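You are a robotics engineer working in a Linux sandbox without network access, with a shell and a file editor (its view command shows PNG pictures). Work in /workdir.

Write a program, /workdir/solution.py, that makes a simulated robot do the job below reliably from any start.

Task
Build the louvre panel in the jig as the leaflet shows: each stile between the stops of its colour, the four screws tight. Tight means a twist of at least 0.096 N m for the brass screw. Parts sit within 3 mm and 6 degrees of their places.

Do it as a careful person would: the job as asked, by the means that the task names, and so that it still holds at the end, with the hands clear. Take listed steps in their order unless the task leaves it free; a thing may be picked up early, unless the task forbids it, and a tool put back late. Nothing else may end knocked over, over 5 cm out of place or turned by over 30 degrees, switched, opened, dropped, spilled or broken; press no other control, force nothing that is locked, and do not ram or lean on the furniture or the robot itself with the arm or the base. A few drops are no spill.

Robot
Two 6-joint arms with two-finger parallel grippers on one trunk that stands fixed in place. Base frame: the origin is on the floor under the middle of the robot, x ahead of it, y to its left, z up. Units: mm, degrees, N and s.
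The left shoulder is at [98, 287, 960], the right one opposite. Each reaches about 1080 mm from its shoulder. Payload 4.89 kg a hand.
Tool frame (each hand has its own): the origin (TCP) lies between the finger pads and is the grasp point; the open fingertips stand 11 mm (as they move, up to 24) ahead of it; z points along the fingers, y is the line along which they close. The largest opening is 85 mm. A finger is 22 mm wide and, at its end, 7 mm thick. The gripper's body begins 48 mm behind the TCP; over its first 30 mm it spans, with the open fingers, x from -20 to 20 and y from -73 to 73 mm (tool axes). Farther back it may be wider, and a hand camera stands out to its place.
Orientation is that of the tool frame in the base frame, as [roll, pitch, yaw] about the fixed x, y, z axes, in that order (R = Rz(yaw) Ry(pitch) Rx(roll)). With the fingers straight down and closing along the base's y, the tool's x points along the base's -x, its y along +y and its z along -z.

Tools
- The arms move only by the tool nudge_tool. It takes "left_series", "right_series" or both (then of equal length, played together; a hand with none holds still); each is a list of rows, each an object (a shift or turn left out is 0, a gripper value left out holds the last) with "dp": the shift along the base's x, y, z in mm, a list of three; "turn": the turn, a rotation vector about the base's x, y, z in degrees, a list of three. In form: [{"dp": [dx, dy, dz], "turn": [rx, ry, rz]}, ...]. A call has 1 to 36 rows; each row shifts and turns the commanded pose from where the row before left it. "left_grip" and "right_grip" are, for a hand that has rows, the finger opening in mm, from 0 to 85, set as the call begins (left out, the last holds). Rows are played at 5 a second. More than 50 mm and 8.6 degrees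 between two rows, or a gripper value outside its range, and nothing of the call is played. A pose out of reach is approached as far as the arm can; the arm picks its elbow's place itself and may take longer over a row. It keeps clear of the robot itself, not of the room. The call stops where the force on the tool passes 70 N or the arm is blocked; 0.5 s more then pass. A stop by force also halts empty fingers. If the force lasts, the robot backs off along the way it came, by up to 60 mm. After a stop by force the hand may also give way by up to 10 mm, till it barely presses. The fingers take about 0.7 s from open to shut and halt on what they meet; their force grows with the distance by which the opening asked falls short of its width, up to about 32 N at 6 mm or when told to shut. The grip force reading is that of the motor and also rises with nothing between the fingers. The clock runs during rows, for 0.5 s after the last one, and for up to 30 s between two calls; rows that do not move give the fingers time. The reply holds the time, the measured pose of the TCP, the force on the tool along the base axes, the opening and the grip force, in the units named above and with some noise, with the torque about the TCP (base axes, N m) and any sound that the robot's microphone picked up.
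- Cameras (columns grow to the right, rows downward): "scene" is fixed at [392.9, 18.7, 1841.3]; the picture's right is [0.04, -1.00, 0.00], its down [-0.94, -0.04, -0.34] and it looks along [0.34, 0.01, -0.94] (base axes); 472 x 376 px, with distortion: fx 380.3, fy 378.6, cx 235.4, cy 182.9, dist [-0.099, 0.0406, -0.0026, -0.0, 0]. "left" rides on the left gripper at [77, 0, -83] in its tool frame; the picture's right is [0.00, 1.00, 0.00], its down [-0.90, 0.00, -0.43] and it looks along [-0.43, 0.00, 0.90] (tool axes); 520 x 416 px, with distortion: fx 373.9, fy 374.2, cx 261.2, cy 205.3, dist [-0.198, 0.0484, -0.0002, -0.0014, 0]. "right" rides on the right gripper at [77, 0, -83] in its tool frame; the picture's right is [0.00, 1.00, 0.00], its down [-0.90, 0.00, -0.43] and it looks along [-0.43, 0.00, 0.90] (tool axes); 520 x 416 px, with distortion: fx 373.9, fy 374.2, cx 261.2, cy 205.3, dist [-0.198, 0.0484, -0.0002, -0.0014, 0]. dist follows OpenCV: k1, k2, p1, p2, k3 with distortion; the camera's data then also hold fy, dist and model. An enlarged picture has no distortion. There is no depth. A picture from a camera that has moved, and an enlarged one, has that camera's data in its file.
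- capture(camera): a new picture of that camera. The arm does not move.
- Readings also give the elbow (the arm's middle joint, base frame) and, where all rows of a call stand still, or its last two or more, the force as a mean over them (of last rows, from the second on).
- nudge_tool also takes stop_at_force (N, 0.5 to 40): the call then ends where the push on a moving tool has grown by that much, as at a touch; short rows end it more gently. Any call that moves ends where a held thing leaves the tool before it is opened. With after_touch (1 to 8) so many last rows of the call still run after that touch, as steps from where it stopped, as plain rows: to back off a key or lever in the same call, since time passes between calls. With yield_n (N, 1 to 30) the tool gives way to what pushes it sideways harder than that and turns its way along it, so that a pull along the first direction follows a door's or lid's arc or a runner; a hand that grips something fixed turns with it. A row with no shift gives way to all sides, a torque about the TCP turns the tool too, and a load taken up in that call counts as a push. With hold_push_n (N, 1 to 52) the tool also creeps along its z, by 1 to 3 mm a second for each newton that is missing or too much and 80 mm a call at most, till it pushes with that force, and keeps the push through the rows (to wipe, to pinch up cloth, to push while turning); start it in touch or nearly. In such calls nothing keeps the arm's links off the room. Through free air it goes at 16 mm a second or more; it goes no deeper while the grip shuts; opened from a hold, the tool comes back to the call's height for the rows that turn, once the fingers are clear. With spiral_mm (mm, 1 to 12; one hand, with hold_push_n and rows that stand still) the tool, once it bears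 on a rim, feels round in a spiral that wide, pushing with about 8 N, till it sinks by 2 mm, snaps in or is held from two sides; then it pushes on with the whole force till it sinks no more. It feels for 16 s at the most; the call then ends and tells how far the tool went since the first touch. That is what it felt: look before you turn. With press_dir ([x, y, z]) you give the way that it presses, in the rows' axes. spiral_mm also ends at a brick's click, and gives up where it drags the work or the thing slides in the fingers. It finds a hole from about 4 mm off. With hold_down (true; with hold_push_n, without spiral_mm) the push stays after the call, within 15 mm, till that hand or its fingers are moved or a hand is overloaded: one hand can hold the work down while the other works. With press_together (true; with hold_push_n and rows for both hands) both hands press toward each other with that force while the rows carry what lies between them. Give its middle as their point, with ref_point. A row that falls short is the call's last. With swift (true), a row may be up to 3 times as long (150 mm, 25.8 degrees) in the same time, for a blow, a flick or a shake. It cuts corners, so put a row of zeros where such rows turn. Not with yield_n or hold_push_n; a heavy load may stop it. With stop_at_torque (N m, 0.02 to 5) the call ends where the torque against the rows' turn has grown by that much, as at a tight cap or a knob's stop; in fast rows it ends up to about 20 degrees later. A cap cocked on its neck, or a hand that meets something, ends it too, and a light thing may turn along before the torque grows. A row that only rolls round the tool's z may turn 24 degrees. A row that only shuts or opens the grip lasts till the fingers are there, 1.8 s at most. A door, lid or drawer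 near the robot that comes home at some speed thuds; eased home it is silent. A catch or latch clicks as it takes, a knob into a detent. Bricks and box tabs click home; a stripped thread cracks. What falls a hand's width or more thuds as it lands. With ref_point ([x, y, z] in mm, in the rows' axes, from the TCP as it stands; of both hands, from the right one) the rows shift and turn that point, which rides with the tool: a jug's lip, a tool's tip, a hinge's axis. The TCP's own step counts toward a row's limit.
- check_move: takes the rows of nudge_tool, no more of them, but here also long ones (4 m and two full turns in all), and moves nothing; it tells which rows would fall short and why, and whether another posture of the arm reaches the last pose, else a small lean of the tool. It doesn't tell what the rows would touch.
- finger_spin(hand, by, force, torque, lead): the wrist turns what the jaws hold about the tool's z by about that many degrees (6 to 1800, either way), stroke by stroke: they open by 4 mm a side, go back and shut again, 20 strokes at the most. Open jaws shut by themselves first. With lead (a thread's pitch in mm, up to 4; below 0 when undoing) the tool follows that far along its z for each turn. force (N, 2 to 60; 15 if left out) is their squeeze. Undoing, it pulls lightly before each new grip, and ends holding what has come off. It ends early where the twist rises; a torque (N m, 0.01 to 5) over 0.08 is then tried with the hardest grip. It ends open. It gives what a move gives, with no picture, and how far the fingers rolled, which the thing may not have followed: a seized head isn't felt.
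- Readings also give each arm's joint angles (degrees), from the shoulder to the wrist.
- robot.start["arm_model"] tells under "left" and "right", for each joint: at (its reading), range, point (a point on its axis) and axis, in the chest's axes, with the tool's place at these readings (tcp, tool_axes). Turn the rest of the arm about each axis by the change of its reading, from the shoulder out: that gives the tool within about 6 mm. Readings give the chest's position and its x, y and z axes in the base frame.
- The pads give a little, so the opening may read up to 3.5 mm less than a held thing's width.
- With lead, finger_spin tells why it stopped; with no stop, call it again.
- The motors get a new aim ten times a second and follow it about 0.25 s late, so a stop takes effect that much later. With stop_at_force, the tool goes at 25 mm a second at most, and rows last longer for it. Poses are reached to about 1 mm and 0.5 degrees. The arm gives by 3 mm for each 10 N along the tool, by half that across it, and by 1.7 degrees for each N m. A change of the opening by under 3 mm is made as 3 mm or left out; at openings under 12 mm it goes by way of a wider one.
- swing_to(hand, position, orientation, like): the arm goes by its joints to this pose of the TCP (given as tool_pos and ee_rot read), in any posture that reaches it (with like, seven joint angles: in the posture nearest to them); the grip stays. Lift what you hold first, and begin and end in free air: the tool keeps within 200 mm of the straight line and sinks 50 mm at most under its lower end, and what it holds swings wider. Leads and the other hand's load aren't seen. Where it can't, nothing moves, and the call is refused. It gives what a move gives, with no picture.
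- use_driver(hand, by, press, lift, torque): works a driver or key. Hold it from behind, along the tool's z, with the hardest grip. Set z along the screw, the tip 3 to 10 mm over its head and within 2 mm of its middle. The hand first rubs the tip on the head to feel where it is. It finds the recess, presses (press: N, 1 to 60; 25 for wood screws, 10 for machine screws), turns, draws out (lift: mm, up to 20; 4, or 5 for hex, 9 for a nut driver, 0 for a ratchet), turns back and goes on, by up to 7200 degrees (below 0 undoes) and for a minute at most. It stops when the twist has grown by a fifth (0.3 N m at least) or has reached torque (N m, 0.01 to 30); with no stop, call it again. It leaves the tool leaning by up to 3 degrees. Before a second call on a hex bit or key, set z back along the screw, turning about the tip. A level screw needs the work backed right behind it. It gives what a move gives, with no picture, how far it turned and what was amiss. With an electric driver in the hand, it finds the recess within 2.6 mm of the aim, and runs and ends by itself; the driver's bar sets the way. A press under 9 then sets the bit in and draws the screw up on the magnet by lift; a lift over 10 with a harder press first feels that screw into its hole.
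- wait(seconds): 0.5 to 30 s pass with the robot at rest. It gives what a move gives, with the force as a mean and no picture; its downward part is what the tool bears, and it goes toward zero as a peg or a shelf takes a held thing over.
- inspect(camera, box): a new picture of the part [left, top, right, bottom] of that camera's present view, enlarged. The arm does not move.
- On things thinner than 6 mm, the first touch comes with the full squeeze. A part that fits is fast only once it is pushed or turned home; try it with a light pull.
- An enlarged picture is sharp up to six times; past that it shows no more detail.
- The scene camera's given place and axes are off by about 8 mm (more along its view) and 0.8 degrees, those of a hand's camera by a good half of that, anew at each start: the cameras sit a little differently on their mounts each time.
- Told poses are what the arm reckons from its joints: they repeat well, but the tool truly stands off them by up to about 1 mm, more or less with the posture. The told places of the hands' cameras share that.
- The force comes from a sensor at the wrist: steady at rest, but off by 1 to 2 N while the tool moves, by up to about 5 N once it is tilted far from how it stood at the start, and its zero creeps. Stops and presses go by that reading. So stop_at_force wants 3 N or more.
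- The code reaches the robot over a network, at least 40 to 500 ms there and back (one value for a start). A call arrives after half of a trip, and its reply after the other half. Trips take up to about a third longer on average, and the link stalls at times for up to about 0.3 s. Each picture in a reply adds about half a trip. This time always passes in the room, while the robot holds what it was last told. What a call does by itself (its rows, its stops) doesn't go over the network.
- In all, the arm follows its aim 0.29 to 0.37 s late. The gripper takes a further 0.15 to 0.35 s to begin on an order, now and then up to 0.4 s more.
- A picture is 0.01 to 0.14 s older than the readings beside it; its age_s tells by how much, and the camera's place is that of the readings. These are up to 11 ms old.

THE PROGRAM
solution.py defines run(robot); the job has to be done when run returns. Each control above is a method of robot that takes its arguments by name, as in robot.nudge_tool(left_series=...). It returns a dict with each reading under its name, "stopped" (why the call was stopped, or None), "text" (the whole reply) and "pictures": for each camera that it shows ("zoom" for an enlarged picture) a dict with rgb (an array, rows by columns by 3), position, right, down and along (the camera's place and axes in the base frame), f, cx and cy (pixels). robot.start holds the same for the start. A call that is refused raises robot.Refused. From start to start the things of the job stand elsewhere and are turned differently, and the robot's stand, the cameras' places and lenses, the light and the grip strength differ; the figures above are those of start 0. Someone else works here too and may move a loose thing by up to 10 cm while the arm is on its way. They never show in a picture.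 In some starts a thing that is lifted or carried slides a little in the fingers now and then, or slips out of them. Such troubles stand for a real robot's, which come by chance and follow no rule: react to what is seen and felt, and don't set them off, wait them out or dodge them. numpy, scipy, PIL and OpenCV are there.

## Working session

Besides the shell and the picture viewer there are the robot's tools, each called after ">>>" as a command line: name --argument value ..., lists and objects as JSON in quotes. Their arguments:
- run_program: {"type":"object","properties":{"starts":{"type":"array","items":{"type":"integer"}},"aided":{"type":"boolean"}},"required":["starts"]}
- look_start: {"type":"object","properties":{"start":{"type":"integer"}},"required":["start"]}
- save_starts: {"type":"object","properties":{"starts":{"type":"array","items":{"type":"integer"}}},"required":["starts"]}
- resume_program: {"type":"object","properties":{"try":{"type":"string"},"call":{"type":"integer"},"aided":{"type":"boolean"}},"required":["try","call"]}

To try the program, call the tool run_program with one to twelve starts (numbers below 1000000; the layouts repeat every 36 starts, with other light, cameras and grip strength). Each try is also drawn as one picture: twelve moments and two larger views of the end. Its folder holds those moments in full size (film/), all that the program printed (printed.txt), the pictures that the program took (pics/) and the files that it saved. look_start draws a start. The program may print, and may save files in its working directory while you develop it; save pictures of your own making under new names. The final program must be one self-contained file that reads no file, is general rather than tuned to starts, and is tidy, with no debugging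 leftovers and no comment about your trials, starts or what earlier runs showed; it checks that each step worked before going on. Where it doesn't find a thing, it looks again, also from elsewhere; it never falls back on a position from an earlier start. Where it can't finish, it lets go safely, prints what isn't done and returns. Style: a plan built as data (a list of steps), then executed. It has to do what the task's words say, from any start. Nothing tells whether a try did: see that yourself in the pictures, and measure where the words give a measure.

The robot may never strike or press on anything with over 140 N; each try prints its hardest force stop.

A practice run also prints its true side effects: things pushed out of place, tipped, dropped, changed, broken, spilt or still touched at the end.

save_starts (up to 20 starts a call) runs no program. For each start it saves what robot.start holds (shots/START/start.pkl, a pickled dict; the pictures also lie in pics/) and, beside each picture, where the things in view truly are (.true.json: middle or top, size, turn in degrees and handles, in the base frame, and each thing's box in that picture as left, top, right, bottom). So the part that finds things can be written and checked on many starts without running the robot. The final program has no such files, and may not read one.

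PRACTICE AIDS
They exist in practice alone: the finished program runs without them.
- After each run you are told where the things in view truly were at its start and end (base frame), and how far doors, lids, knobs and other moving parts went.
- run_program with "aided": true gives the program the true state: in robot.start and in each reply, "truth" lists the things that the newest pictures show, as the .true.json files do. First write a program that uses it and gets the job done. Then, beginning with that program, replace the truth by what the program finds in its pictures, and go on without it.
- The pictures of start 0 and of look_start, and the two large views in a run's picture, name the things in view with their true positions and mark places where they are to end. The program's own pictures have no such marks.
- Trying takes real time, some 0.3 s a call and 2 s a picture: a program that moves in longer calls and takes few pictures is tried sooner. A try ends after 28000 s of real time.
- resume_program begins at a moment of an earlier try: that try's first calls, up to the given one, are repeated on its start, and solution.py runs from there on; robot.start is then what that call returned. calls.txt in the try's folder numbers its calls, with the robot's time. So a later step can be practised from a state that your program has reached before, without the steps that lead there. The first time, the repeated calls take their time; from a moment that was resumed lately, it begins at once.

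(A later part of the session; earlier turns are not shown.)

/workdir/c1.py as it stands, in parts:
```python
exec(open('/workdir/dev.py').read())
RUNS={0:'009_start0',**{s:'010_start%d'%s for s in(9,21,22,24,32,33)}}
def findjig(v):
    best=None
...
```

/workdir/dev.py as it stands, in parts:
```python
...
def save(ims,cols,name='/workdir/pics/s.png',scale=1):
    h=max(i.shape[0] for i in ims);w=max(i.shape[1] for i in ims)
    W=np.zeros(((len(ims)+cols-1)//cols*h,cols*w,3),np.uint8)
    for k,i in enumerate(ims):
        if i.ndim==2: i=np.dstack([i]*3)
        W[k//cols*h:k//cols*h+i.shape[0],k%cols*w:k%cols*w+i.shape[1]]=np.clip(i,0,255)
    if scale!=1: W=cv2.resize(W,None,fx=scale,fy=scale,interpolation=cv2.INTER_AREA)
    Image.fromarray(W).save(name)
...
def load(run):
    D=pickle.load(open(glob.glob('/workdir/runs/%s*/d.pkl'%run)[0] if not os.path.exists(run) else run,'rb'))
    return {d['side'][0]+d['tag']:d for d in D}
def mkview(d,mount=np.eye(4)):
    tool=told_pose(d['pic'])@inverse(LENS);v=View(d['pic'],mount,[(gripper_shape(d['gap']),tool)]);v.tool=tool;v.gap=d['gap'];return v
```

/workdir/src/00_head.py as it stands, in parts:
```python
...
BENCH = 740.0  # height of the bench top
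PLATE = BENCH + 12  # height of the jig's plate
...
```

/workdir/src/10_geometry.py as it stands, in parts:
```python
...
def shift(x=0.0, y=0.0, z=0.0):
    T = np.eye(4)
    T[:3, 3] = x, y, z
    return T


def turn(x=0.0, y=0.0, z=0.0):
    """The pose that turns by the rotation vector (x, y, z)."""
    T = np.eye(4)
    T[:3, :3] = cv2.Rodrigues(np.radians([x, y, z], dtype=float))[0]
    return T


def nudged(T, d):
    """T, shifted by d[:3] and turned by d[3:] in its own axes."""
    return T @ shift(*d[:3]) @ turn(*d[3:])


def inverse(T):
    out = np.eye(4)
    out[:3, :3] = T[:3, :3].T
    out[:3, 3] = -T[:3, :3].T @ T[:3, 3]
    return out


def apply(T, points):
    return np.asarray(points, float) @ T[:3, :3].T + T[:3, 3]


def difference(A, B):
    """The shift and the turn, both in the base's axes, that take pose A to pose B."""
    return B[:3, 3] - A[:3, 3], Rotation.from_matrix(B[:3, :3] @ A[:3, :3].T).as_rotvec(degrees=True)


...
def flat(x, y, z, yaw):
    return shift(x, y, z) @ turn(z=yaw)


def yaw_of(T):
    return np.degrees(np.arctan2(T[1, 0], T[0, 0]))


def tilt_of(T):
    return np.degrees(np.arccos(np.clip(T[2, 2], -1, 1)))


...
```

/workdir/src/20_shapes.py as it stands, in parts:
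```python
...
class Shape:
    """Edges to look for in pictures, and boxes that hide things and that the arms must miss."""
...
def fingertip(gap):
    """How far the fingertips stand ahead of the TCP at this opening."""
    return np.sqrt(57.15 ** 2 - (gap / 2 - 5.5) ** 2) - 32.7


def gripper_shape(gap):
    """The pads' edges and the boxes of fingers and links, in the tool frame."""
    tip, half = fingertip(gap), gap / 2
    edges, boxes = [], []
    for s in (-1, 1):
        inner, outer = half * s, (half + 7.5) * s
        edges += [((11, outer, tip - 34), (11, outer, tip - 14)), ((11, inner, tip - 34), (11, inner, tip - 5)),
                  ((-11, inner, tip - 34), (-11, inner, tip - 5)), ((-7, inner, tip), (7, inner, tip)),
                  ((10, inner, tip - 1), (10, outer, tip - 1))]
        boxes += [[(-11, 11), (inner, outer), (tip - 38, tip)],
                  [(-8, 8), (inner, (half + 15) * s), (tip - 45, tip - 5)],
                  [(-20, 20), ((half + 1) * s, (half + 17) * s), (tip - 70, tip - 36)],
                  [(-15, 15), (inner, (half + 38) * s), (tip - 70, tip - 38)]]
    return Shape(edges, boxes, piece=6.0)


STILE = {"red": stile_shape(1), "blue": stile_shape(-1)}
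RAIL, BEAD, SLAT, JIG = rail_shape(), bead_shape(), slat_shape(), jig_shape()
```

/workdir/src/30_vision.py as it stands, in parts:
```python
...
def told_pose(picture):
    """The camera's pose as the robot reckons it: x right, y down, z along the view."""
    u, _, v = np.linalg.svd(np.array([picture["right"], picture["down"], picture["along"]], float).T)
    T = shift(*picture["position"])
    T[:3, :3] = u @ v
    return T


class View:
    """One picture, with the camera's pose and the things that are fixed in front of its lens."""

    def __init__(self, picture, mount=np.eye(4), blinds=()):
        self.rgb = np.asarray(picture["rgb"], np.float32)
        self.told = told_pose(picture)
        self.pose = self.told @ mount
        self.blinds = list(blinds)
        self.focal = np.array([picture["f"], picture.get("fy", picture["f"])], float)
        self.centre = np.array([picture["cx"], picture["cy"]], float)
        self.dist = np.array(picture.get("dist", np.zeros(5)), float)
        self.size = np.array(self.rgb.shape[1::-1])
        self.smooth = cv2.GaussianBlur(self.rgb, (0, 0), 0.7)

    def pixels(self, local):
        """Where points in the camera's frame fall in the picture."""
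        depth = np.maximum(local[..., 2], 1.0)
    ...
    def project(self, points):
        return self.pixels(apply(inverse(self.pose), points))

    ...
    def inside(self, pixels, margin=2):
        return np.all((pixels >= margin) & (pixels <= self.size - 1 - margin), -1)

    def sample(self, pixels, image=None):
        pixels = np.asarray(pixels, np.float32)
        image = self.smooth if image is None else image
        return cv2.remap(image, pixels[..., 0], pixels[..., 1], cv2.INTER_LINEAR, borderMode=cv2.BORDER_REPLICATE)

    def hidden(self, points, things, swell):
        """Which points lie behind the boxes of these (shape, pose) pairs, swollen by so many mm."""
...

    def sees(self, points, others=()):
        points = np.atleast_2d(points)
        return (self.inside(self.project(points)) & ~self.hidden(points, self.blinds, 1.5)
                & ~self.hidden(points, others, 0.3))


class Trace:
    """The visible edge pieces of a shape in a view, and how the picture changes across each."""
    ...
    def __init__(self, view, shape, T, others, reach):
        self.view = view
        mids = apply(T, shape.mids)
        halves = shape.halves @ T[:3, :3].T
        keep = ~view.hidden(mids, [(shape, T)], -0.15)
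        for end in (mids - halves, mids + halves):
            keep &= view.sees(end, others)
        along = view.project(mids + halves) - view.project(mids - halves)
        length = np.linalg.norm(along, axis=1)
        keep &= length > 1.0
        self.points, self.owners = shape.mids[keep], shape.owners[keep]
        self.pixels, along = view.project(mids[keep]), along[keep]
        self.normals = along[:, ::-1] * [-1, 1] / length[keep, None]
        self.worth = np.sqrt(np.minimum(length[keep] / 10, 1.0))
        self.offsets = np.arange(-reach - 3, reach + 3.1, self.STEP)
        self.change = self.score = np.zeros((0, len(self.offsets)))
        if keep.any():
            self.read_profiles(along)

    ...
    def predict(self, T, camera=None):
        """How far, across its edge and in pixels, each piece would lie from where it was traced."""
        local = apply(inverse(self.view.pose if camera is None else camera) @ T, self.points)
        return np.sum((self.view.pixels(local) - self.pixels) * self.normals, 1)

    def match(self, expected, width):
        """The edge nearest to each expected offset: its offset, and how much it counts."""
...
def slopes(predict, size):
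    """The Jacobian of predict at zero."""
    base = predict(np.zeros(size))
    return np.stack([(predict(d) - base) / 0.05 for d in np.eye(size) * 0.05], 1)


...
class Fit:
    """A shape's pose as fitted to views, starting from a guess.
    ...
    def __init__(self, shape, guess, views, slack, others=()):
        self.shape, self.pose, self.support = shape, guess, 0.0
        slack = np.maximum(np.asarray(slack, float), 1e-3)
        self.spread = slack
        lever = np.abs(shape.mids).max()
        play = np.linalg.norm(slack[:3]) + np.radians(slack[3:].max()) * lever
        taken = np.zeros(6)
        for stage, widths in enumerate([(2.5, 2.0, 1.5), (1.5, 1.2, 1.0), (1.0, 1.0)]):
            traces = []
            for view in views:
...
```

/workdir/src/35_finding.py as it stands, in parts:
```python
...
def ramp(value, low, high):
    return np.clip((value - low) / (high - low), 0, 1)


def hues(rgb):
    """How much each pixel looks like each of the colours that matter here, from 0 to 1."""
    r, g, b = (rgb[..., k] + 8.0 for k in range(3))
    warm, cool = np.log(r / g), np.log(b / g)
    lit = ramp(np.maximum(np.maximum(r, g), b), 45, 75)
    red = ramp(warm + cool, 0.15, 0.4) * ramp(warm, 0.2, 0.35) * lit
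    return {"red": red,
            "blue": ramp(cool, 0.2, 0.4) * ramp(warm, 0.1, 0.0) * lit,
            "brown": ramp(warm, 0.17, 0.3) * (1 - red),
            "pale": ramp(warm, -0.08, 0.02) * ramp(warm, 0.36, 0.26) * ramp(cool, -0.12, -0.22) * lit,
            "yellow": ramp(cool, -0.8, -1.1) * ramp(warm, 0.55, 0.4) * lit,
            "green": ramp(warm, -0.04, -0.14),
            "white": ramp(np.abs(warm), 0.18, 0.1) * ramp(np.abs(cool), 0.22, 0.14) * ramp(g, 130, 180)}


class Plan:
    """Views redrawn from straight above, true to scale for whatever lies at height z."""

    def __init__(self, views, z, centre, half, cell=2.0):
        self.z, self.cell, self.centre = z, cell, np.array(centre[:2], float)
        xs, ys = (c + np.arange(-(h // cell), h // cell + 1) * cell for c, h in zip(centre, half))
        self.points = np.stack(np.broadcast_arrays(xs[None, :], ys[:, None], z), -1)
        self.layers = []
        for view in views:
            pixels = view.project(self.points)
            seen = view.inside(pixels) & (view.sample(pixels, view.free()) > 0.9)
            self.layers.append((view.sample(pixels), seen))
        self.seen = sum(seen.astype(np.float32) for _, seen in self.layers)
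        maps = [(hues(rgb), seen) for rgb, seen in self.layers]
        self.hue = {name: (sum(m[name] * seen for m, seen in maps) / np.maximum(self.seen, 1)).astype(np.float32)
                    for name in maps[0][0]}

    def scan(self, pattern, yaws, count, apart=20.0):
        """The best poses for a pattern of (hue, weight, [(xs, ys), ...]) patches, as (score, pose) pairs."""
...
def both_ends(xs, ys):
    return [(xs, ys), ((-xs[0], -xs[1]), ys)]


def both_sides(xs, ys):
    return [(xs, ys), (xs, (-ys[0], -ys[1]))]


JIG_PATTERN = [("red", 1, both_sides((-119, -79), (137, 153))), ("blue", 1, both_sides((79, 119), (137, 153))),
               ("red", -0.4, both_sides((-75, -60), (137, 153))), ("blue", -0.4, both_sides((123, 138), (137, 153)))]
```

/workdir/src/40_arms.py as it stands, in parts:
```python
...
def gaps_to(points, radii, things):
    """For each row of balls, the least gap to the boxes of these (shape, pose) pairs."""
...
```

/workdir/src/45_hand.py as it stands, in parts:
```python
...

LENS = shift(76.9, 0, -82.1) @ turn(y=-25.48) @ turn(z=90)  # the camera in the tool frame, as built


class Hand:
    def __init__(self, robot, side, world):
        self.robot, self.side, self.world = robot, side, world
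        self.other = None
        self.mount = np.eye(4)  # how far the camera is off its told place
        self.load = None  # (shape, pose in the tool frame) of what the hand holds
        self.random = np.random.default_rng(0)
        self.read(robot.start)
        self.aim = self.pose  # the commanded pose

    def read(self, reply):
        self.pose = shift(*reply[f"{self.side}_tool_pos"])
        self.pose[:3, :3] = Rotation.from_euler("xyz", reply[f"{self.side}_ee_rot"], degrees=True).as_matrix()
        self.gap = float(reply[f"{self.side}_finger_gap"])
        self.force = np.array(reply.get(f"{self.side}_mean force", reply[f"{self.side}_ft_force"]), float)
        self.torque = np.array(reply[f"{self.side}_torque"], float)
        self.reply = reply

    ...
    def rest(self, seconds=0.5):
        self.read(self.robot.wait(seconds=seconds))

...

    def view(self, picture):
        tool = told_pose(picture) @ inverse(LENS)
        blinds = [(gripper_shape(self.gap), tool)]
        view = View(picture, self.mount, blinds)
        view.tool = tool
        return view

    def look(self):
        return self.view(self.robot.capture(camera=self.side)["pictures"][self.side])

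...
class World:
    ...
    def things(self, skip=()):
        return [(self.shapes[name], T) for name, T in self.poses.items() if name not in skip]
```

```bash
cd /workdir && python3 - <<'E'
s=open('src/20_shapes.py').read()
a=s.index('def gripper_shape');b=s.index('STILE = ')
s=s[:a]+'''def gripper_shape(gap):
    """The pads' outline and the boxes of fingers and links, in the tool frame."""
    tip, half = fingertip(gap), gap / 2
    edges, boxes = [], []
    for s in (-1, 1):
        inner, outer = (half + 0.15) * s, (half + 6.7) * s
        edges += [((-11, inner, tip - 34), (-11, inner, tip - 5)), ((11, outer, tip - 12), (11, outer, tip - 4)),
                  ((10, inner, tip - 1.95), (10, outer, tip - 1.95))]
        boxes += [[(-10.9, 10.9), (inner, outer), (tip - 38, tip - 2)],
                  [(-7, 7), (inner, outer), (tip - 38, tip)],
                  [(-7, 7), (inner, (half + 14) * s), (tip - 45, tip - 9)],
                  [(-20, 20), ((half + 1) * s, (half + 17) * s), (tip - 70, tip - 36)],
                  [(-15, 15), (inner, (half + 38) * s), (tip - 70, tip - 38)]]
    return Shape(edges, boxes, piece=4.0)


'''+s[b:]
open('src/20_shapes.py','w').write(s)
s=open('src/30_vision.py').read()
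s=s.replace('''class View:
    """One picture, with the camera's pose and the things that are fixed in front of its lens."""

    def __init__(self, picture, mount=np.eye(4), blinds=()):
        self.rgb = np.asarray(picture["rgb"], np.float32)
        self.told = told_pose(picture)
        self.pose = self.told @ mount
        self.blinds = list(blinds)
''','''LENS = shift(76.9, 0, -82.1) @ turn(y=-25.48) @ turn(z=90)  # a hand's camera in the tool frame, as built


class View:
    """A picture from a hand's camera, which sits off its told place by mount. The fingers are blinds in it."""

    def __init__(self, picture, gap, mount):
        self.rgb = np.asarray(picture["rgb"], np.float32)
        self.told = told_pose(picture)
        self.pose, self.tool = self.told @ mount, self.told @ inverse(LENS)
        self.blinds = [(gripper_shape(gap), self.tool)]
''')
s=s.replace('''    def sees(self, points, others=()):
        points = np.atleast_2d(points)
        return (self.inside(self.project(points)) & ~self.hidden(points, self.blinds, 1.5)
''','''    def sees(self, points, others=(), own=None):
        points = np.atleast_2d(points)
        blinds = [blind for blind in self.blinds if blind[0] is not own]
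        return (self.inside(self.project(points)) & ~self.hidden(points, blinds, 1.5)
''')
s=s.replace("keep &= view.sees(end, others)","keep &= view.sees(end, others, shape)")
s+='''

def calibrate(views, jig):
    """A camera's mount and the jig's pose, from views of the jig and of the fingers in front of it."""
    slack = np.array([6, 6, 12, 0.8, 0.8, 0.8, 20, 20, 1.0, 0.03, 0.03, 3])
    corners = list(itertools.product((-100, 100), (-140, 140), (20,)))
    seen = [inverse(v.pose) @ Fit(JIG, jig, [v], (9, 9, 5, 0.7, 0.7, 1.5)).pose for v in views]

    def misfit(x):
        gaps = [apply(nudged(v.told, x[:6]) @ T, corners) - apply(nudged(jig, x[6:]), corners)
                for v, T in zip(views, seen)]
        return np.r_[np.ravel(gaps), x / slack]

    x = least_squares(misfit, np.zeros(12), loss="soft_l1").x
    for width in (3.0, 2.0, 1.2, 1.2):
        rows = []
        for view in views:
            view.pose, T = nudged(view.told, x[:6]), nudged(jig, x[6:])
            for shape, pose, share in ((JIG, T, 1.0), (*view.blinds[0], 0.0)):
                trace = Trace(view, shape, pose, (), 7)
                J = slopes(lambda d: trace.predict(nudged(pose, d[6:] * share), nudged(view.pose, d[:6])), 12)
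                rows.append((J, *trace.match(np.zeros(len(J)), width)))
        J, found, strength = (np.concatenate(part) for part in zip(*rows))
        d = np.zeros(12)
        for _ in range(4):
            weights = 4 * strength / (1 + ((found - J @ d) / (0.6 * width)) ** 2) ** 2
            d = np.linalg.solve(J.T @ (J * weights[:, None]) + np.diag(slack ** -2), J.T @ (weights * found) - x / slack ** 2)
        x = x + d
    return nudged(np.eye(4), x[:6]), nudged(jig, x[6:]), np.mean((np.abs(found - J @ d) < 1) & (strength > 0))
'''
open('src/30_vision.py','w').write(s)
s=open('src/45_hand.py').read()
s=s.replace('''LENS = shift(76.9, 0, -82.1) @ turn(y=-25.48) @ turn(z=90)  # the camera in the tool frame, as built


''','')
a=s.index('    def view(self, picture):');b=s.index('    def look(self)')
s=s[:a]+'''    def view(self, picture):
        return View(picture, self.gap, self.mount)

'''+s[b:]
open('src/45_hand.py','w').write(s)
s=open('dev.py').read()
s=s.replace('''    tool=told_pose(d['pic'])@inverse(LENS);v=View(d['pic'],mount,[(gripper_shape(d['gap']),tool)]);v.tool=tool;v.gap=d['gap'];return v''','''    return View(d['pic'],d['gap'],mount)''')
s+='''RUNS={0:'009_start0',**{s:'010_start%d'%s for s in(9,21,22,24,32,33)}}
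'''
open('dev.py','w').write(s)
E
cat >> src/35_finding.py <<'E'


def find_jig(view):
    """The jig's pose, and a first estimate of how far the camera sits off along its view."""
    best = (0.0, None, None)
    for _, T in Plan([view], PLATE + 42, (800, 0), (330, 400)).scan(JIG_PATTERN, range(-180, 180, 4), 3):
        for along in (-12, -4, 4, 12):
            view.pose = view.told @ shift(z=along)
            fit = Fit(JIG, T @ shift(z=-42), [view], (12, 12, 3, 0.6, 0.6, 3))
            if fit.share > best[0]:
                best = fit.share, flat(*fit.pose[:2, 3], PLATE, yaw_of(fit.pose)), along + fit.pose[2, 3] - PLATE
    return best
E
cat > c4.py <<'E'
exec(open('/workdir/dev.py').read())
C=pickle.load(open('c1.pkl','rb'));out={}
for s,run in RUNS.items():
    D=load(run);t=time.time();sh,J,al=find_jig(mkview(D['rs0']));print(s,round(sh,2),J[:3,3],round(al,1),round(time.time()-t,1))
    for h in'rl':
        best=None
        v=mkview(D[h+'c0'])
        for a in(-12,-4,4,12):
            v.pose=v.told@shift(z=a);f=Fit(JIG,J,[v],(12,12,3,.6,.6,3))
            if best is None or f.share>best[0]: best=f.share,a+f.pose[2,3]-PLATE
        for ks in((0,1,2,3,4,5),(0,1,2,5),(0,1,4)):
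            t=time.time();m,T,q=calibrate([mkview(D[h+'c%d'%k],shift(z=best[1])) for k in ks],J)
            print('  ',h,len(ks),np.r_[difference(np.eye(4),m)],T[:3,3],round(yaw_of(T),2),round(q,2),round(time.time()-t,1))
            if len(ks)==6: out[s,h]=(m,T)
pickle.dump(out,open('cal.pkl','wb'))
E
python3 c4.py
```

```text
0 0.94 [777.63  53.3  752.  ] -13.6 1.2
   r 6 [ -3.29   1.23 -11.1   -0.06   0.19   0.03] [779.09  50.89 749.99] -0.09 0.92 0.3
   r 4 [ -3.03   1.29 -11.04  -0.05   0.1    0.09] [779.1   50.72 749.97] -0.19 0.94 0.2
   r 3 [ -3.14   2.35 -13.26  -0.02   0.15   0.16] [779.11  50.96 752.28] -0.23 0.93 0.2
   l 6 [ 1.51 -2.39  5.94 -0.1  -0.03  0.3 ] [777.76  50.04 750.53] -0.12 0.93 0.3
   l 4 [ 1.24 -2.31  6.05 -0.09  0.07  0.19] [777.9   50.18 750.47] 0.02 0.94 0.2
   l 3 [ 1.16 -2.48  6.33 -0.1   0.07  0.12] [777.91  50.13 750.22] 0.1 0.93 0.1
9 0.89 [ 781.05 -100.02  752.  ] 0.8 1.2
   r 6 [ 0.77 -0.93  1.67  0.33 -0.16 -0.64] [ 777.53 -100.71  750.83] 0.25 0.91 0.3
   r 4 [ 0.59 -0.92  1.83  0.32 -0.11 -0.68] [ 777.67 -100.64  750.72] 0.32 0.92 0.2
   r 3 [ 1.19 -0.92  1.77  0.34 -0.23 -0.33] [ 777.57 -100.68  750.68] -0.07 0.94 0.1
   l 6 [-1.26 -0.68 -1.06 -0.32 -0.03 -0.01] [ 777.93 -100.04  749.71] 0.3 0.92 0.3
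   l 4 [-1.05 -0.39 -1.04 -0.29 -0.09  0.14] [ 778.07 -100.07  749.76] 0.15 0.95 0.2
   l 3 [-1.28 -0.58 -1.09 -0.31 -0.02 -0.02] [ 777.94 -100.09  749.79] 0.32 0.92 0.1
21 0.9 [ 824.73 -100.46  752.  ] 1.5 1.2
   r 6 [-0.34  0.67  4.2  -0.25  0.09 -0.53] [827.78 -99.91 750.94] 0.06 0.91 0.3
   r 4 [-0.47  0.63  4.36 -0.23  0.14 -0.55] [827.78 -99.71 750.72] 0.1 0.92 0.2
   r 3 [-0.19  0.56  4.45 -0.25  0.07 -0.4 ] [827.92 -99.78 750.53] -0.06 0.94 0.1
   l 6 [ 1.35  2.05 -8.53  0.1   0.33 -0.04] [ 827.82 -100.42  750.45] -0.02 0.91 0.3
   l 4 [ 1.07  2.22 -8.31  0.12  0.43 -0.18] [ 828.04 -100.22  750.39] 0.15 0.93 0.2
   l 3 [ 1.46  2.9  -9.32  0.15  0.31  0.05] [ 827.97 -100.39  751.49] -0.08 0.92 0.1
22 0.92 [ 775.82 -101.88  752.  ] 1.2 1.1
   r 6 [ 0.8  -0.32  3.1  -0.09 -0.01  0.4 ] [ 777.72 -100.44  751.14] 0.11 0.93 0.3
   r 4 [ 0.85 -0.24  3.09 -0.08 -0.02  0.41] [ 777.76 -100.47  751.21] 0.09 0.93 0.2
   r 3 [ 0.9  -0.44  3.51 -0.08 -0.03  0.45] [ 777.7  -100.51  750.73] 0.03 0.93 0.1
   l 6 [ 1.45  3.27 -5.04 -0.    0.34 -0.4 ] [ 777.01 -101.15  751.5 ] 0.2 0.93 0.3
   l 4 [ 1.67  3.17 -4.78 -0.04  0.28 -0.27] [ 777.29 -101.11  751.35] 0.07 0.95 0.2
   l 3 [ 1.51  3.3  -4.84  0.03  0.34 -0.31] [ 776.93 -101.17  751.23] 0.12 0.93 0.1
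24 0.96 [830.23 -54.5  752.  ] -6.2 1.1
   r 6 [-0.4   1.82 -5.92  0.49  0.56 -0.25] [828.36 -50.51 750.99] -0.25 0.93 0.3
   r 4 [-0.41  1.84 -6.04  0.5   0.56 -0.28] [828.23 -50.6  751.12] -0.21 0.94 0.2
   r 3 [-0.46  2.28 -7.03  0.49  0.56 -0.32] [828.38 -50.63 752.17] -0.17 0.96 0.1
   l 6 [-3.32 -2.88 -0.29 -0.14  0.09 -0.15] [828.17 -50.12 750.52] -0.07 0.93 0.3
   l 4 [-3.5  -2.86 -0.22 -0.14  0.16 -0.2 ] [828.22 -49.93 750.52] 0.01 0.94 0.2
   l 3 [-3.44 -2.41 -1.19 -0.16  0.12 -0.21] [828.3  -50.09 751.64] 0.02 0.93 0.1
32 0.93 [766.28  49.74 752.  ] -2.8 1.2
   r 6 [-1.12  3.51  2.84 -0.46  0.22  0.1 ] [777.94  50.26 749.77] -0.16 0.93 0.3
   r 4 [-1.1   3.4   3.05 -0.46  0.22  0.12] [777.94  50.28 749.53] -0.18 0.94 0.2
   r 3 [-1.23  3.96  1.85 -0.45  0.26  0.07] [777.95  50.42 750.88] -0.15 0.95 0.1
   l 6 [ -1.15   0.85 -19.89   0.1   -0.02   0.18] [767.7   49.69 761.81] -0.42 0.5 0.3
   l 4 [ -1.07   0.47 -16.55   0.07  -0.1    0.4 ] [770.    49.52 759.19] -0.6 0.53 0.2
   l 3 [-1.97 -2.86 -8.7   0.04  0.13 -0.1 ] [765.22  49.71 750.91] -0.15 0.6 0.1
33 0.93 [824.25 -99.52 752.  ] -0.0 1.1
   r 6 [ 2.11  2.19  2.69 -0.25 -0.28 -0.13] [827.59 -99.78 751.48] 0.07 0.93 0.3
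   r 4 [ 1.97  2.25  2.66 -0.24 -0.23 -0.18] [827.54 -99.69 751.53] 0.14 0.95 0.2
   r 3 [ 2.28  2.7   1.86 -0.21 -0.31 -0.03] [827.59 -99.85 752.44] -0.04 0.94 0.1
   l 6 [  1.12   2.72 -10.55   0.14  -0.39  -0.05] [ 827.21 -100.15  750.88] -0.0 0.94 0.3
   l 4 [  0.82   2.37 -10.06   0.07  -0.29  -0.13] [827.59 -99.78 750.44] 0.11 0.94 0.2
   l 3 [  1.28   3.54 -12.48   0.13  -0.43   0.02] [ 827.16 -100.16  753.05] -0.05 0.95 0.1
```

```bash
cd /workdir && sed -i 's/(9, 9, 5, 0.7, 0.7, 1.5)/(14, 14, 4, 0.7, 0.7, 1.0)/' src/30_vision.py && python3 c4.py | grep -A6 '^32' && cat > v3.py <<'E'
exec(open('/workdir/dev.py').read())
C=pickle.load(open('cal.pkl','rb'))
# sample known surfaces
def lr(c): c=c+8;return np.log(c[0]/c[1]),np.log(c[2]/c[1]),c[1]
for s,run in RUNS.items():
    D=load(run)
    for h in'rl':
        m,J=C[s,h];v=mkview(D[h+'c0'],m);o=[]
        def at(v,p): return np.median(v.sample(v.project(np.array(p,float))[None])[0],0)
        g=lambda p:apply(J,p)
        o.append(('plate',lr(at(v,g([[x,y,0] for x in(-40,0,40) for y in(-60,0,60)])))))
        o.append(('red',lr(at(v,g([[-99,147,42],[-99,-147,42]])))));o.append(('blue',lr(at(v,g([[99,147,42],[99,-147,42]])))))
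        v=mkview(D['rs1' if h=='r' else 'ls3'],m);px=v.rgb.reshape(-1,3);q=np.log((px[:,0]+8)/(px[:,1]+8));k=(q<-.05)&(px[:,1]>50)&(px[:,2]<px[:,1]*1.05)
        o.append(('bench',lr(np.median(px[k],0))))
        tr=D['rs1' if h=='r' else 'ls3']['truth'] or []
        for t in tr:
            if t['name']in('louvre rail','louvre slat') and t['name'] not in[a for a,_ in o] and v.sees(np.array(t['centre']))[0]: o.append((t['name'],lr(at(v,[[*t['centre'][:2],t['foot_top_z'][1]]]))))
        print(s,h,' '.join('%s %.2f %.2f %d|'%(a[-5:],*b) for a,b in o))
E
python3 v3.py
```

```text
32 0.93 [766.28  49.74 752.  ] -2.8 1.1
   r 6 [-1.12  3.5   2.85 -0.46  0.22  0.1 ] [777.94  50.26 749.77] -0.16 0.93 0.3
   r 4 [-1.1   3.4   3.04 -0.46  0.22  0.12] [777.94  50.28 749.53] -0.18 0.94 0.2
   r 3 [-1.23  3.96  1.85 -0.45  0.26  0.07] [777.95  50.42 750.88] -0.15 0.94 0.2
   l 6 [-1.73 -3.44 -8.08 -0.02  0.1   0.11] [777.93  49.8  750.29] -0.33 0.92 0.3
   l 4 [-1.65 -3.34 -8.06 -0.02  0.1   0.16] [778.02  49.94 750.33] -0.37 0.93 0.2
   l 3 [-2.07 -3.16 -8.21  0.02  0.17 -0.11] [777.98  49.82 750.34] -0.09 0.93 0.2
0 r plate 0.20 -0.37 197| red 0.75 -0.10 106| blue -0.18 0.29 114| bench -0.17 -0.17 196|  rail 0.36 -0.49 158|
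0 l plate 0.20 -0.37 202| red 0.80 -0.10 99| blue -0.03 0.08 62| bench -0.17 -0.18 173|  slat 0.05 -0.05 246|
9 r plate 0.14 -0.33 199| red 0.68 -0.07 118| blue -0.04 -0.03 95| bench -0.24 -0.15 198|  rail 0.28 -0.45 150|
9 l plate 0.16 -0.35 213| red 0.64 -0.11 124| blue 0.01 -0.12 82| bench -0.22 -0.20 169|  slat 0.00 -0.07 246|
21 r plate 0.29 -0.48 168| red 0.89 -0.20 88| blue 0.12 -0.22 42| bench -0.11 -0.29 167|  rail 0.45 -0.57 135|
21 l plate 0.21 -0.43 169| red 0.80 -0.15 74| blue 0.04 -0.21 40| bench -0.21 -0.25 115|  slat 0.03 -0.11 160|
22 r plate 0.23 -0.42 146| red 0.79 -0.13 84| blue 0.03 -0.11 51| bench -0.18 -0.22 149|  rail 0.37 -0.53 130|
22 l plate 0.20 -0.41 190| red 0.67 -0.14 115| blue 0.04 -0.23 58| bench -0.20 -0.22 153|  slat 0.03 -0.11 202|
24 r plate 0.13 -0.32 228| red 0.72 -0.09 119| blue -0.02 -0.05 96| bench -0.22 -0.14 211|  rail 0.30 -0.43 167|
24 l plate 0.12 -0.31 232| red 0.75 -0.10 111| blue -0.07 0.22 96| bench -0.24 -0.16 181|  slat -0.00 -0.04 241|
32 r plate 0.22 -0.43 151| red 0.76 -0.11 95| blue 0.01 -0.24 42| bench -0.19 -0.20 163|  rail 0.36 -0.52 128|
32 l plate 0.18 -0.34 167| red 0.67 -0.10 108| blue -0.02 -0.07 82| bench -0.22 -0.18 163|  slat 0.02 -0.06 224|
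33 r plate 0.25 -0.45 164| red 0.82 -0.16 86| blue 0.06 -0.16 67| bench -0.15 -0.25 160|  rail 0.40 -0.54 123|
33 l plate 0.28 -0.47 165| red 0.89 -0.20 73| blue 0.14 -0.28 31| bench -0.12 -0.29 138|  slat 0.09 -0.15 176|
```

```bash
cd /workdir && python3 - <<'E'
s=open('src/30_vision.py').read()
s=s.replace('''    def __init__(self, picture, gap, mount):
        self.rgb = np.asarray(picture["rgb"], np.float32)
''','''    def __init__(self, picture, gap, mount, tint):
        self.rgb = np.asarray(picture["rgb"], np.float32) * np.float32(tint)
''')
open('src/30_vision.py','w').write(s)
s=open('src/45_hand.py').read()
s=s.replace("return View(picture, self.gap, self.mount)","return View(picture, self.gap, self.mount, self.tint)")
s=s.replace('''        self.load = None ''','''        self.tint = np.ones(3)  # the gains that take out its colour cast
        self.load = None ''')
open('src/45_hand.py','w').write(s)
s=open('dev.py').read()
s=s.replace("def mkview(d,mount=np.eye(4)):","def mkview(d,mount=np.eye(4),tint=(1,1,1)):").replace("View(d['pic'],d['gap'],mount)","View(d['pic'],d['gap'],mount,tint)")
s+='''def setup(s):
    D=load(RUNS[s]);C=pickle.load(open('/workdir/cal.pkl','rb'));V={}
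    for h in'rl':
        m,J=C[s,h];t=tint_from(mkview(D[h+'c0'],m),J)
        V.update({k:mkview(d,m,t) for k,d in D.items() if k[0]==h})
    return D,V,C[s,'r'][1]
'''
open('dev.py','w').write(s)
s=open('src/35_finding.py').read()
a=s.index('def hues');b=s.index('class Plan')
s=s[:a]+'''def tint_from(view, jig):
    """The gains that give the jig's plate its usual colour."""
    spots = apply(jig, list(itertools.product(range(-60, 61, 10), range(-120, 121, 10), (0,))))
    r, g, b = np.median(view.sample(view.project(spots[view.sees(spots)])[None])[0], 0)
    return np.array([1.23 * g / r, 1.0, 0.655 * g / b])


def hues(rgb):
    """How much each pixel looks like each of the colours that matter here, from 0 to 1."""
    r, g, b = (rgb[..., k] + 8.0 for k in range(3))
    warm, cool = np.log(r / g), np.log(b / g)
    lit = ramp(np.maximum(np.maximum(r, g), b), 45, 75)
    red = ramp(warm + cool, 0.15, 0.4) * ramp(warm, 0.2, 0.35) * lit
    return {"red": red,
            "blue": ramp(cool, 0.15, 0.35) * ramp(warm, 0.1, 0.0) * lit,
            "brown": ramp(warm, 0.25, 0.32) * (1 - red),
            "pale": ramp(warm, 0.03, 0.1) * ramp(warm, 0.33, 0.26) * ramp(cool, -0.17, -0.27) * lit,
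            "yellow": ramp(cool, -0.9, -1.2) * ramp(warm, 0.55, 0.4) * lit,
            "green": ramp(warm, -0.03, -0.12),
            "white": ramp(np.abs(warm - 0.03), 0.13, 0.07) * ramp(cool, -0.24, -0.17) * ramp(cool, 0.15, 0.08) * lit}


'''+s[b:]
s+='''

def outline(hue, length, width, rim=8):
    """The pattern of a bar in one colour, with a rim in others."""
    x, y = length / 2, width / 2
    return [(hue, 1, [((-x, x), (-y, y))]), (hue, -0.3, both_ends((x + 3, x + 3 + rim), (-y, y))),
            (hue, -0.5, both_sides((-x, x), (y + 3, y + 3 + rim)))]


def stile_pattern(colour):
    return [(colour, 1, both_ends((105, 133), (-14, 3))), ("brown", 0.3, [((-100, 100), (-14, 14))]),
            ("brown", 0.2, both_ends((105, 135), (6, 14)))]


class Kind:
    """A sort of part: its shape and size, its pattern from above, and the heights of its middle where it may rest."""

    def __init__(self, shape, size, pattern, heights, slack):
        self.shape, self.size, self.pattern, self.heights, self.slack = shape, np.array(size), pattern, heights, slack

    def search(self, views, centre, half, others, count):
        """Fits at the likeliest places in an area, the best first."""
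        fits = []
        for z in self.heights:
            plan = Plan(views, z + self.size[2] / 2, centre, half)
            for score, T in plan.scan(self.pattern, range(-90, 90, 3), count, 14.0):
                for flip in (0, 180) if score > 0.25 else ():
                    guess = T @ shift(z=-self.size[2] / 2) @ turn(z=flip)
                    guesses = [guess @ shift(y=-12)] * (flip > 0 and len(self.shape.mids) > 200) or [guess]
                    fits += [Fit(self.shape, g, views, self.slack, others) for g in guesses]
        return sorted(fits, key=lambda fit: -fit.share)


KINDS = {"red stile": Kind(STILE["red"], (270, 30, 36), stile_pattern("red"), [BENCH + 18], (6, 8, 1, 0.3, 0.3, 3)),
         "blue stile": Kind(STILE["blue"], (270, 30, 36), stile_pattern("blue"), [BENCH + 18], (6, 8, 1, 0.3, 0.3, 3)),
         "rail": Kind(RAIL, (149, 30, 36), outline("brown", 165, 30), [BENCH + 18], (10, 14, 1, 0.3, 0.3, 5)),
         "bead": Kind(BEAD, (270, 30, 8), outline("brown", 270, 30), [BENCH + 14], (8, 6, 3, 0.5, 2, 3))}
'''
open('src/35_finding.py','w').write(s)
E
cat > f1.py <<'E'
exec(open('/workdir/dev.py').read())
ims=[]
for s in RUNS:
    D,V,J=setup(s);vs=[V[k] for k in('rs0','rs1','rs2')];tr=json.load(open('shots/%d/pics/000_scene.true.json'%s))['things']
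    others=[(JIG,J)];print('start',s)
    for n,K in KINDS.items():
        t=time.time();F=K.search(vs,(820,J[1,3]-260),(280,480),others,2 if'stile'in n else 5)
        print('  ',n,round(time.time()-t,1),' | '.join('%.2f %.2f %d %d %d %.0f'%(f.share,f.support,*f.pose[:3,3].round(),yaw_of(f.pose)) for f in F[:6]))
        if'stile'in n: others.append((K.shape,F[0].pose))
    P=Plan(vs,776,(820,J[1,3]-260),(280,480));ims.append(np.dstack([P.hue['brown'],P.hue['pale'],P.hue['red']+P.hue['blue']])*255)
save(ims,7)
E
python3 f1.py
```

```text
start 0
   red stile 0.7 0.88 0.79 797 -176 757 -1 | 0.69 0.54 797 -176 757 179 | 0.26 0.23 550 -77 758 -180 | 0.19 0.16 551 -84 758 1
   blue stile 0.7 0.92 0.82 809 -232 756 -0 | 0.60 0.40 810 -211 761 180 | 0.25 0.21 784 -162 758 35 | 0.20 0.19 777 -158 758 -146
   rail 0.6 0.95 0.87 730 -518 756 170 | 0.95 0.87 730 -518 756 -10 | 0.94 0.86 851 -434 756 -174 | 0.94 0.84 851 -434 756 6 | 0.74 0.32 720 -516 756 -10 | 0.74 0.32 720 -516 756 170
   bead 0.7 0.89 0.88 759 -365 752 0 | 0.85 0.75 759 -365 752 -180 | 0.82 0.80 759 -303 752 0 | 0.80 0.45 743 -366 752 0 | 0.80 0.29 772 -365 752 0 | 0.79 0.31 743 -366 752 -180
start 9
   red stile 0.6 0.86 0.70 868 -316 758 5 | 0.48 0.43 868 -314 758 -176
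   blue stile 0.5 Traceback (most recent call last):
  File "/workdir/f1.py", line 9, in <module>
    if'stile'in n: others.append((K.shape,F[0].pose))
                                          ~^^^
IndexError: list index out of range
```

View /workdir/pics/s.png

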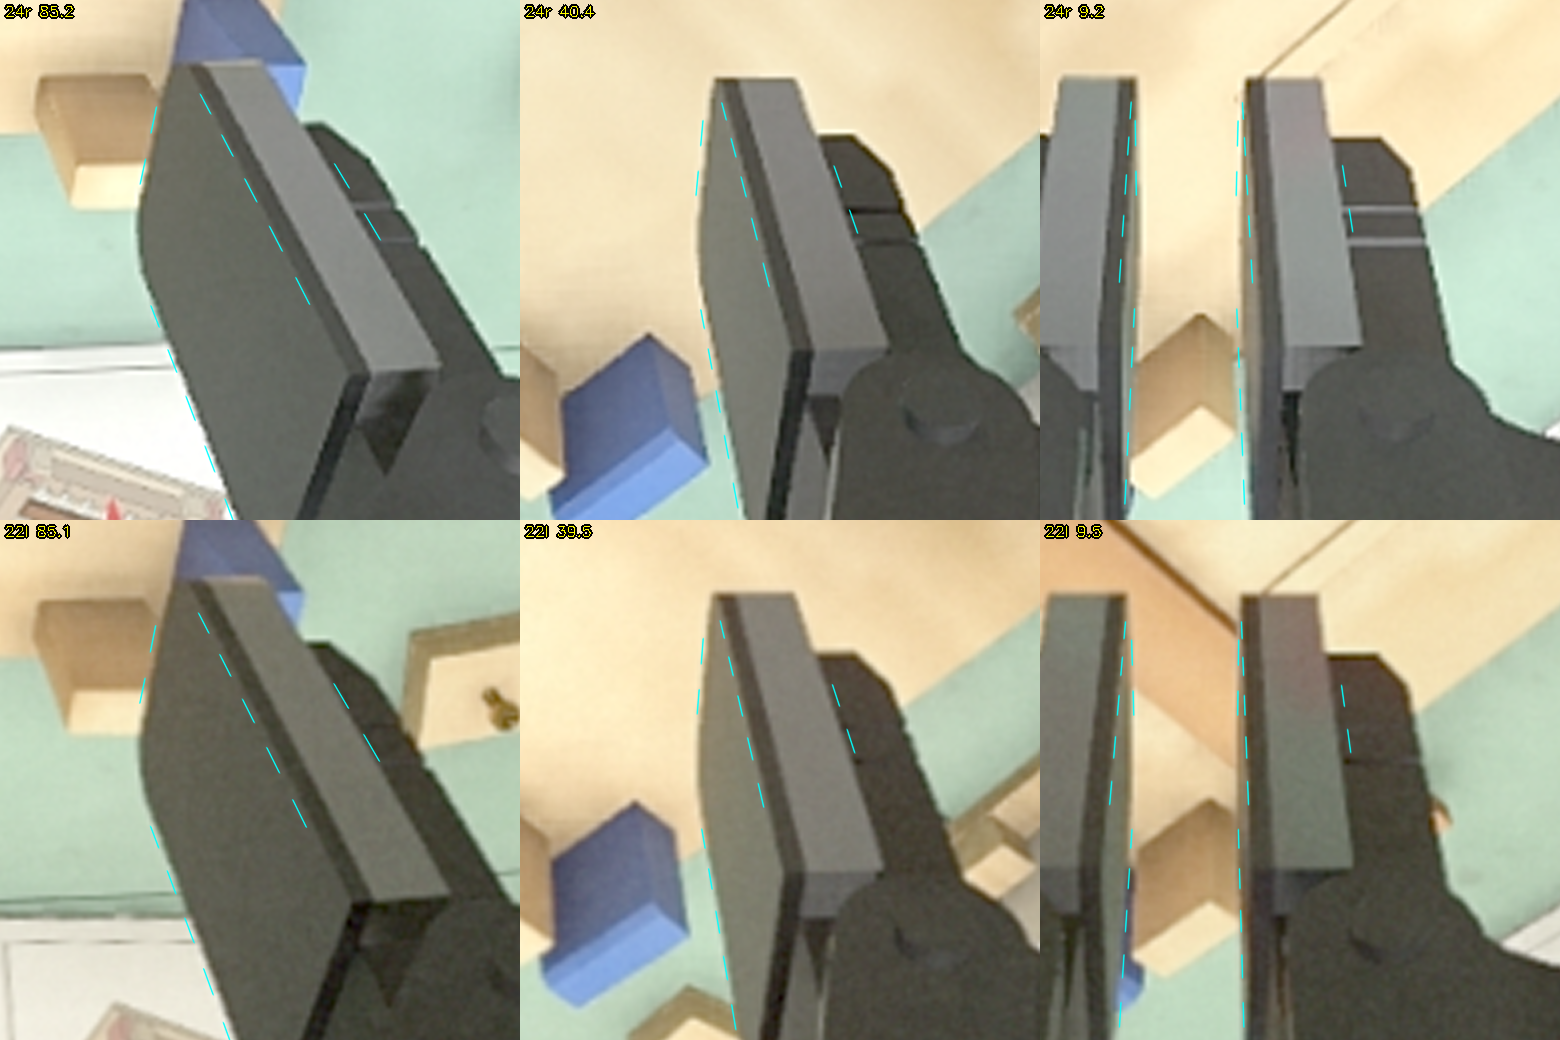

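```bash
cd /workdir && cat > f2.py <<'E'
exec(open('/workdir/dev.py').read())
ims=[]
for s in RUNS:
    D,V,J=setup(s);vs=[V[k] for k in('rs0','rs1','rs2')]
    P=Plan(vs,776,(820,J[1,3]-260),(280,480));ims.append(np.dstack([P.hue['brown'],P.hue['pale']*.6+P.hue['red'],P.hue['blue']])*255)
    print(s,[(round(a,2),T[:2,3].round(),round(yaw_of(T))) for a,T in P.scan(stile_pattern('blue'),range(-180,180,3),2)])
save(ims,7)
E
python3 f2.py
```

```text
0 [(0.53, array([ 808., -231.]), 0), (0.29, array([982., 262.]), -144)]
9 [(0.49, array([ 797., -386.]), 177), (0.2, array([ 782., -316.]), -147)]
21 [(0.7, array([ 832., -378.]), -180), (0.32, array([ 822., -315.]), -150)]
22 [(0.7, array([ 844., -382.]), -180), (0.18, array([ 998., -217.]), 9)]
24 [(0.48, array([ 847., -329.]), -177), (0.15, array([1006.,  183.]), -129)]
32 [(0.52, array([ 775., -226.]), -177), (0.27, array([988., 234.]), -159)]
33 [(0.61, array([ 819., -372.]), 177), (0.19, array([ 582., -362.]), -180)]
```

View /workdir/pics/s.png

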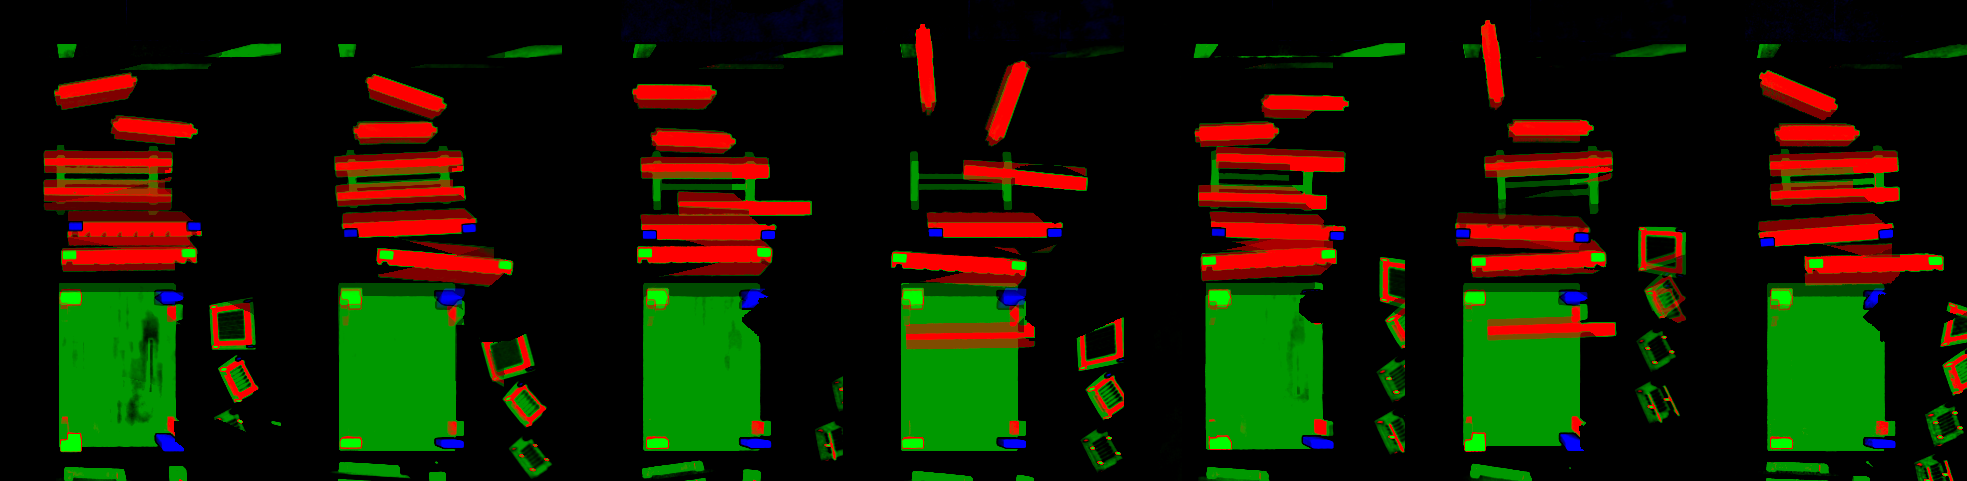

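```bash
cd /workdir && python3 - <<'E'
s=open('src/35_finding.py').read()
s=s.replace('''        self.hue = {name: (sum(m[name] * seen for m, seen in maps) / np.maximum(self.seen, 1)).astype(np.float32)
''','''        self.hue = {name: np.float32(sum(m[name] * seen for m, seen in maps) / np.maximum(self.seen, 1)) ** 2
''')
a=s.index('class Kind')
s=s[:a]+'''class Kind:
    """A sort of part: its shape and size, its pattern from above, and how it may lie."""

    def __init__(self, shape, size, pattern, height, slack, period=180, flips=(0,)):
        self.shape, self.size, self.pattern, self.height = shape, np.array(size, float), pattern, height
        self.slack, self.period, self.flips = slack, period, flips

    def fit(self, guess, views, others):
        """The best fit near a guess, of those for either way round."""
        fits = [Fit(self.shape, guess @ turn(z=flip), views, self.slack, others) for flip in self.flips]
        return max(fits, key=lambda fit: fit.share)

    def search(self, views, centre, half, others, count):
        """Up to so many parts of this sort in an area, the surest first, clear of the other things."""
        plan = Plan(views, self.height + self.size[2] / 2, centre, half)
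        peaks = plan.scan(self.pattern, range(0, self.period, 3), 2 * count + 3, 16.0)
        fits = [self.fit(T @ shift(z=-self.size[2] / 2), views, others) for score, T in peaks if score > 0.2]
        found = []
        for fit in sorted(fits, key=lambda fit: -fit.share - fit.support):
            core = apply(fit.pose, np.outer(np.linspace(-0.4, 0.4, 9), [self.size[0], 0, 0]))
            clear = gaps_to(core[None], np.zeros(9), [*others, *((self.shape, T) for T in found)])[0] > 1.5
            if clear and fit.share > 0.6 and fit.support > 0.45 and len(found) < count:
                found.append(fit.pose)
        return found


KINDS = {"red stile": Kind(STILE["red"], (270, 30, 36), stile_pattern("red"), BENCH + 18, (6, 6, 2, 0.3, 0.3, 3), 360),
         "blue stile": Kind(STILE["blue"], (270, 30, 36), stile_pattern("blue"), BENCH + 18, (6, 6, 2, 0.3, 0.3, 3), 360),
         "rail": Kind(RAIL, (169, 30, 36), outline("brown", 165, 30), BENCH + 18, (10, 12, 2, 0.3, 0.3, 5)),
         "bead": Kind(BEAD, (270, 30, 8), outline("brown", 270, 30), BENCH + 14, (10, 6, 3, 0.5, 2, 3), flips=(0, 180))}
'''
open('src/35_finding.py','w').write(s)
E
cat > f1.py <<'E'
exec(open('/workdir/dev.py').read())
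for s in RUNS:
    D,V,J=setup(s);vs=[V[k] for k in('rs0','rs1','rs2')];tr=json.load(open('shots/%d/pics/000_scene.true.json'%s))['things']
    others=[(JIG,J)];o=[];t=time.time()
    for n,K in KINDS.items():
        F=K.search(vs,(820,J[1,3]-260),(280,480),others,1 if'stile'in n else 2)
        for T in F:
            f=Fit(K.shape,T,vs,(2,2,2,.3,1,1),others);g=Fit(K.shape,T@turn(z=180),vs,(2,2,2,.3,1,1),others)
            c=min(tr,key=lambda t:np.linalg.norm(t['centre']-T[:3,3]))
            o.append('%s %.2f/%.2f(%.2f) %s t%.1f'%(n[:4],f.share,f.support,g.share,(T[:3,3]-c['centre']).round(1),tilt_of(T)))
        others+=[(K.shape,T) for T in F]
    print(s,round(time.time()-t,1),len(o),' | '.join(o))
E
python3 f1.py
```

```text
Traceback (most recent call last):
  File "/workdir/f1.py", line 6, in <module>
    F=K.search(vs,(820,J[1,3]-260),(280,480),others,1 if'stile'in n else 2)
  File "/workdir/src/35_finding.py", line 134, in search
    fits = [self.fit(T @ shift(z=-self.size[2] / 2), views, others) for score, T in peaks if score > 0.2]
            ~~~~~~~~^^^^^^^^^^^^^^^^^^^^^^^^^^^^^^^^^^^^^^^^^^^^^^^
  File "/workdir/src/35_finding.py", line 128, in fit
    return max(fits, key=lambda fit: fit.share)
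  File "/workdir/src/35_finding.py", line 128, in <lambda>
    return max(fits, key=lambda fit: fit.share)
                                     ^^^^^^^^^
AttributeError: 'Fit' object has no attribute 'share'. Did you mean: 'shape'?
```

```bash
cd /workdir && sed -i 's/self.shape, self.pose, self.support = shape, guess, 0.0/self.pose, self.share, self.support = guess, 0.0, 0.0/' src/30_vision.py && python3 f1.py
```

```text
0 3.9 6 red  0.89/0.79(0.70) [ 1.2  1.7 -1.5] t0.2 | blue 0.92/0.82(0.75) [ 1.   1.3 -1.7] t0.2 | rail 0.96/0.87(0.96) [ 1.4  0.7 -3.4] t0.0 | rail 0.93/0.73(0.93) [ 2.2  0.5 -2.6] t0.1 | bead 0.89/0.88(0.85) [ 1.2  1.6 -2.1] t0.2 | bead 0.80/0.79(0.74) [ 1.7  1.9 -2.3] t0.0
9 3.7 6 red  0.85/0.70(0.75) [-0.8 -0.2  0.4] t0.2 | blue 0.89/0.60(0.77) [-2.  -0.5  0.3] t0.2 | rail 0.95/0.80(0.95) [-0.4 -0.8  0.1] t0.1 | rail 0.85/0.73(0.85) [-0.9 -0.6  0.3] t0.0 | bead 0.85/0.79(0.80) [-1.6 -0.5  0.6] t0.1 | bead 0.79/0.77(0.73) [-1.3 -0.2  0.4] t0.1
21 3.6 6 red  0.78/0.77(0.59) [-0.7  0.   0.2] t0.1 | blue 0.90/0.76(0.77) [-0.6  0.3  1. ] t0.2 | rail 0.98/0.91(0.98) [-0.1  0.4  0.4] t0.0 | rail 0.97/0.87(0.97) [ 0.2  0.1 -0.3] t0.0 | bead 0.97/0.87(0.93) [-0.1  0.2  0.5] t3.3 | bead 0.78/0.76(0.74) [0.1 0.3 0.5] t0.2
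22 3.5 6 red  0.93/0.83(0.68) [-0.1 -0.3  0.4] t0.1 | blue 0.94/0.83(0.78) [-0.9  0.5  0.5] t0.1 | rail 0.94/0.94(0.94) [-0.1 -0.4 -0.6] t0.0 | rail 0.96/0.89(0.96) [ 0.4 -0.1 -1.2] t0.1 | bead 0.90/0.81(0.86) [-0.2  0.2  0.3] t3.5 | bead 0.74/0.68(0.70) [-0.5  1.6 -2.4] t0.1
24 3.6 6 red  0.89/0.81(0.66) [-0.1  0.   0. ] t0.1 | blue 0.92/0.85(0.73) [0.7 0.3 0.3] t0.1 | rail 1.00/0.99(1.00) [-0.3  0.3  0. ] t0.0 | rail 0.94/0.75(0.94) [-0.4 -0.5 -0.1] t0.0 | bead 0.96/0.94(0.91) [-0.4  0.1  1. ] t0.1 | bead 0.96/0.93(0.92) [-0.3 -0.6  0.1] t0.0
32 3.8 6 red  0.85/0.81(0.65) [-1.   0.8 -0.8] t0.1 | blue 0.90/0.73(0.69) [ 0.2  0.6 -1. ] t0.1 | rail 0.92/0.91(0.92) [-0.2  1.  -1.2] t0.0 | rail 0.95/0.81(0.95) [-0.2  0.2 -1.1] t0.0 | bead 0.98/0.97(0.93) [-0.6  0.7 -0.5] t0.3 | bead 0.84/0.82(0.80) [-0.3  0.7 -0.7] t0.1
33 3.6 6 red  0.93/0.79(0.74) [-0.1  1.1  0. ] t0.0 | blue 0.94/0.89(0.74) [-0.4  0.8  1.1] t0.1 | rail 0.97/0.89(0.97) [-0.7  0.2  0.2] t0.0 | rail 0.94/0.91(0.94) [-0.4  0.7  0.1] t0.0 | bead 0.95/0.91(0.92) [-0.3  0.6  1. ] t0.1 | bead 0.88/0.86(0.84) [-0.5  0.8  0.4] t0.2
```

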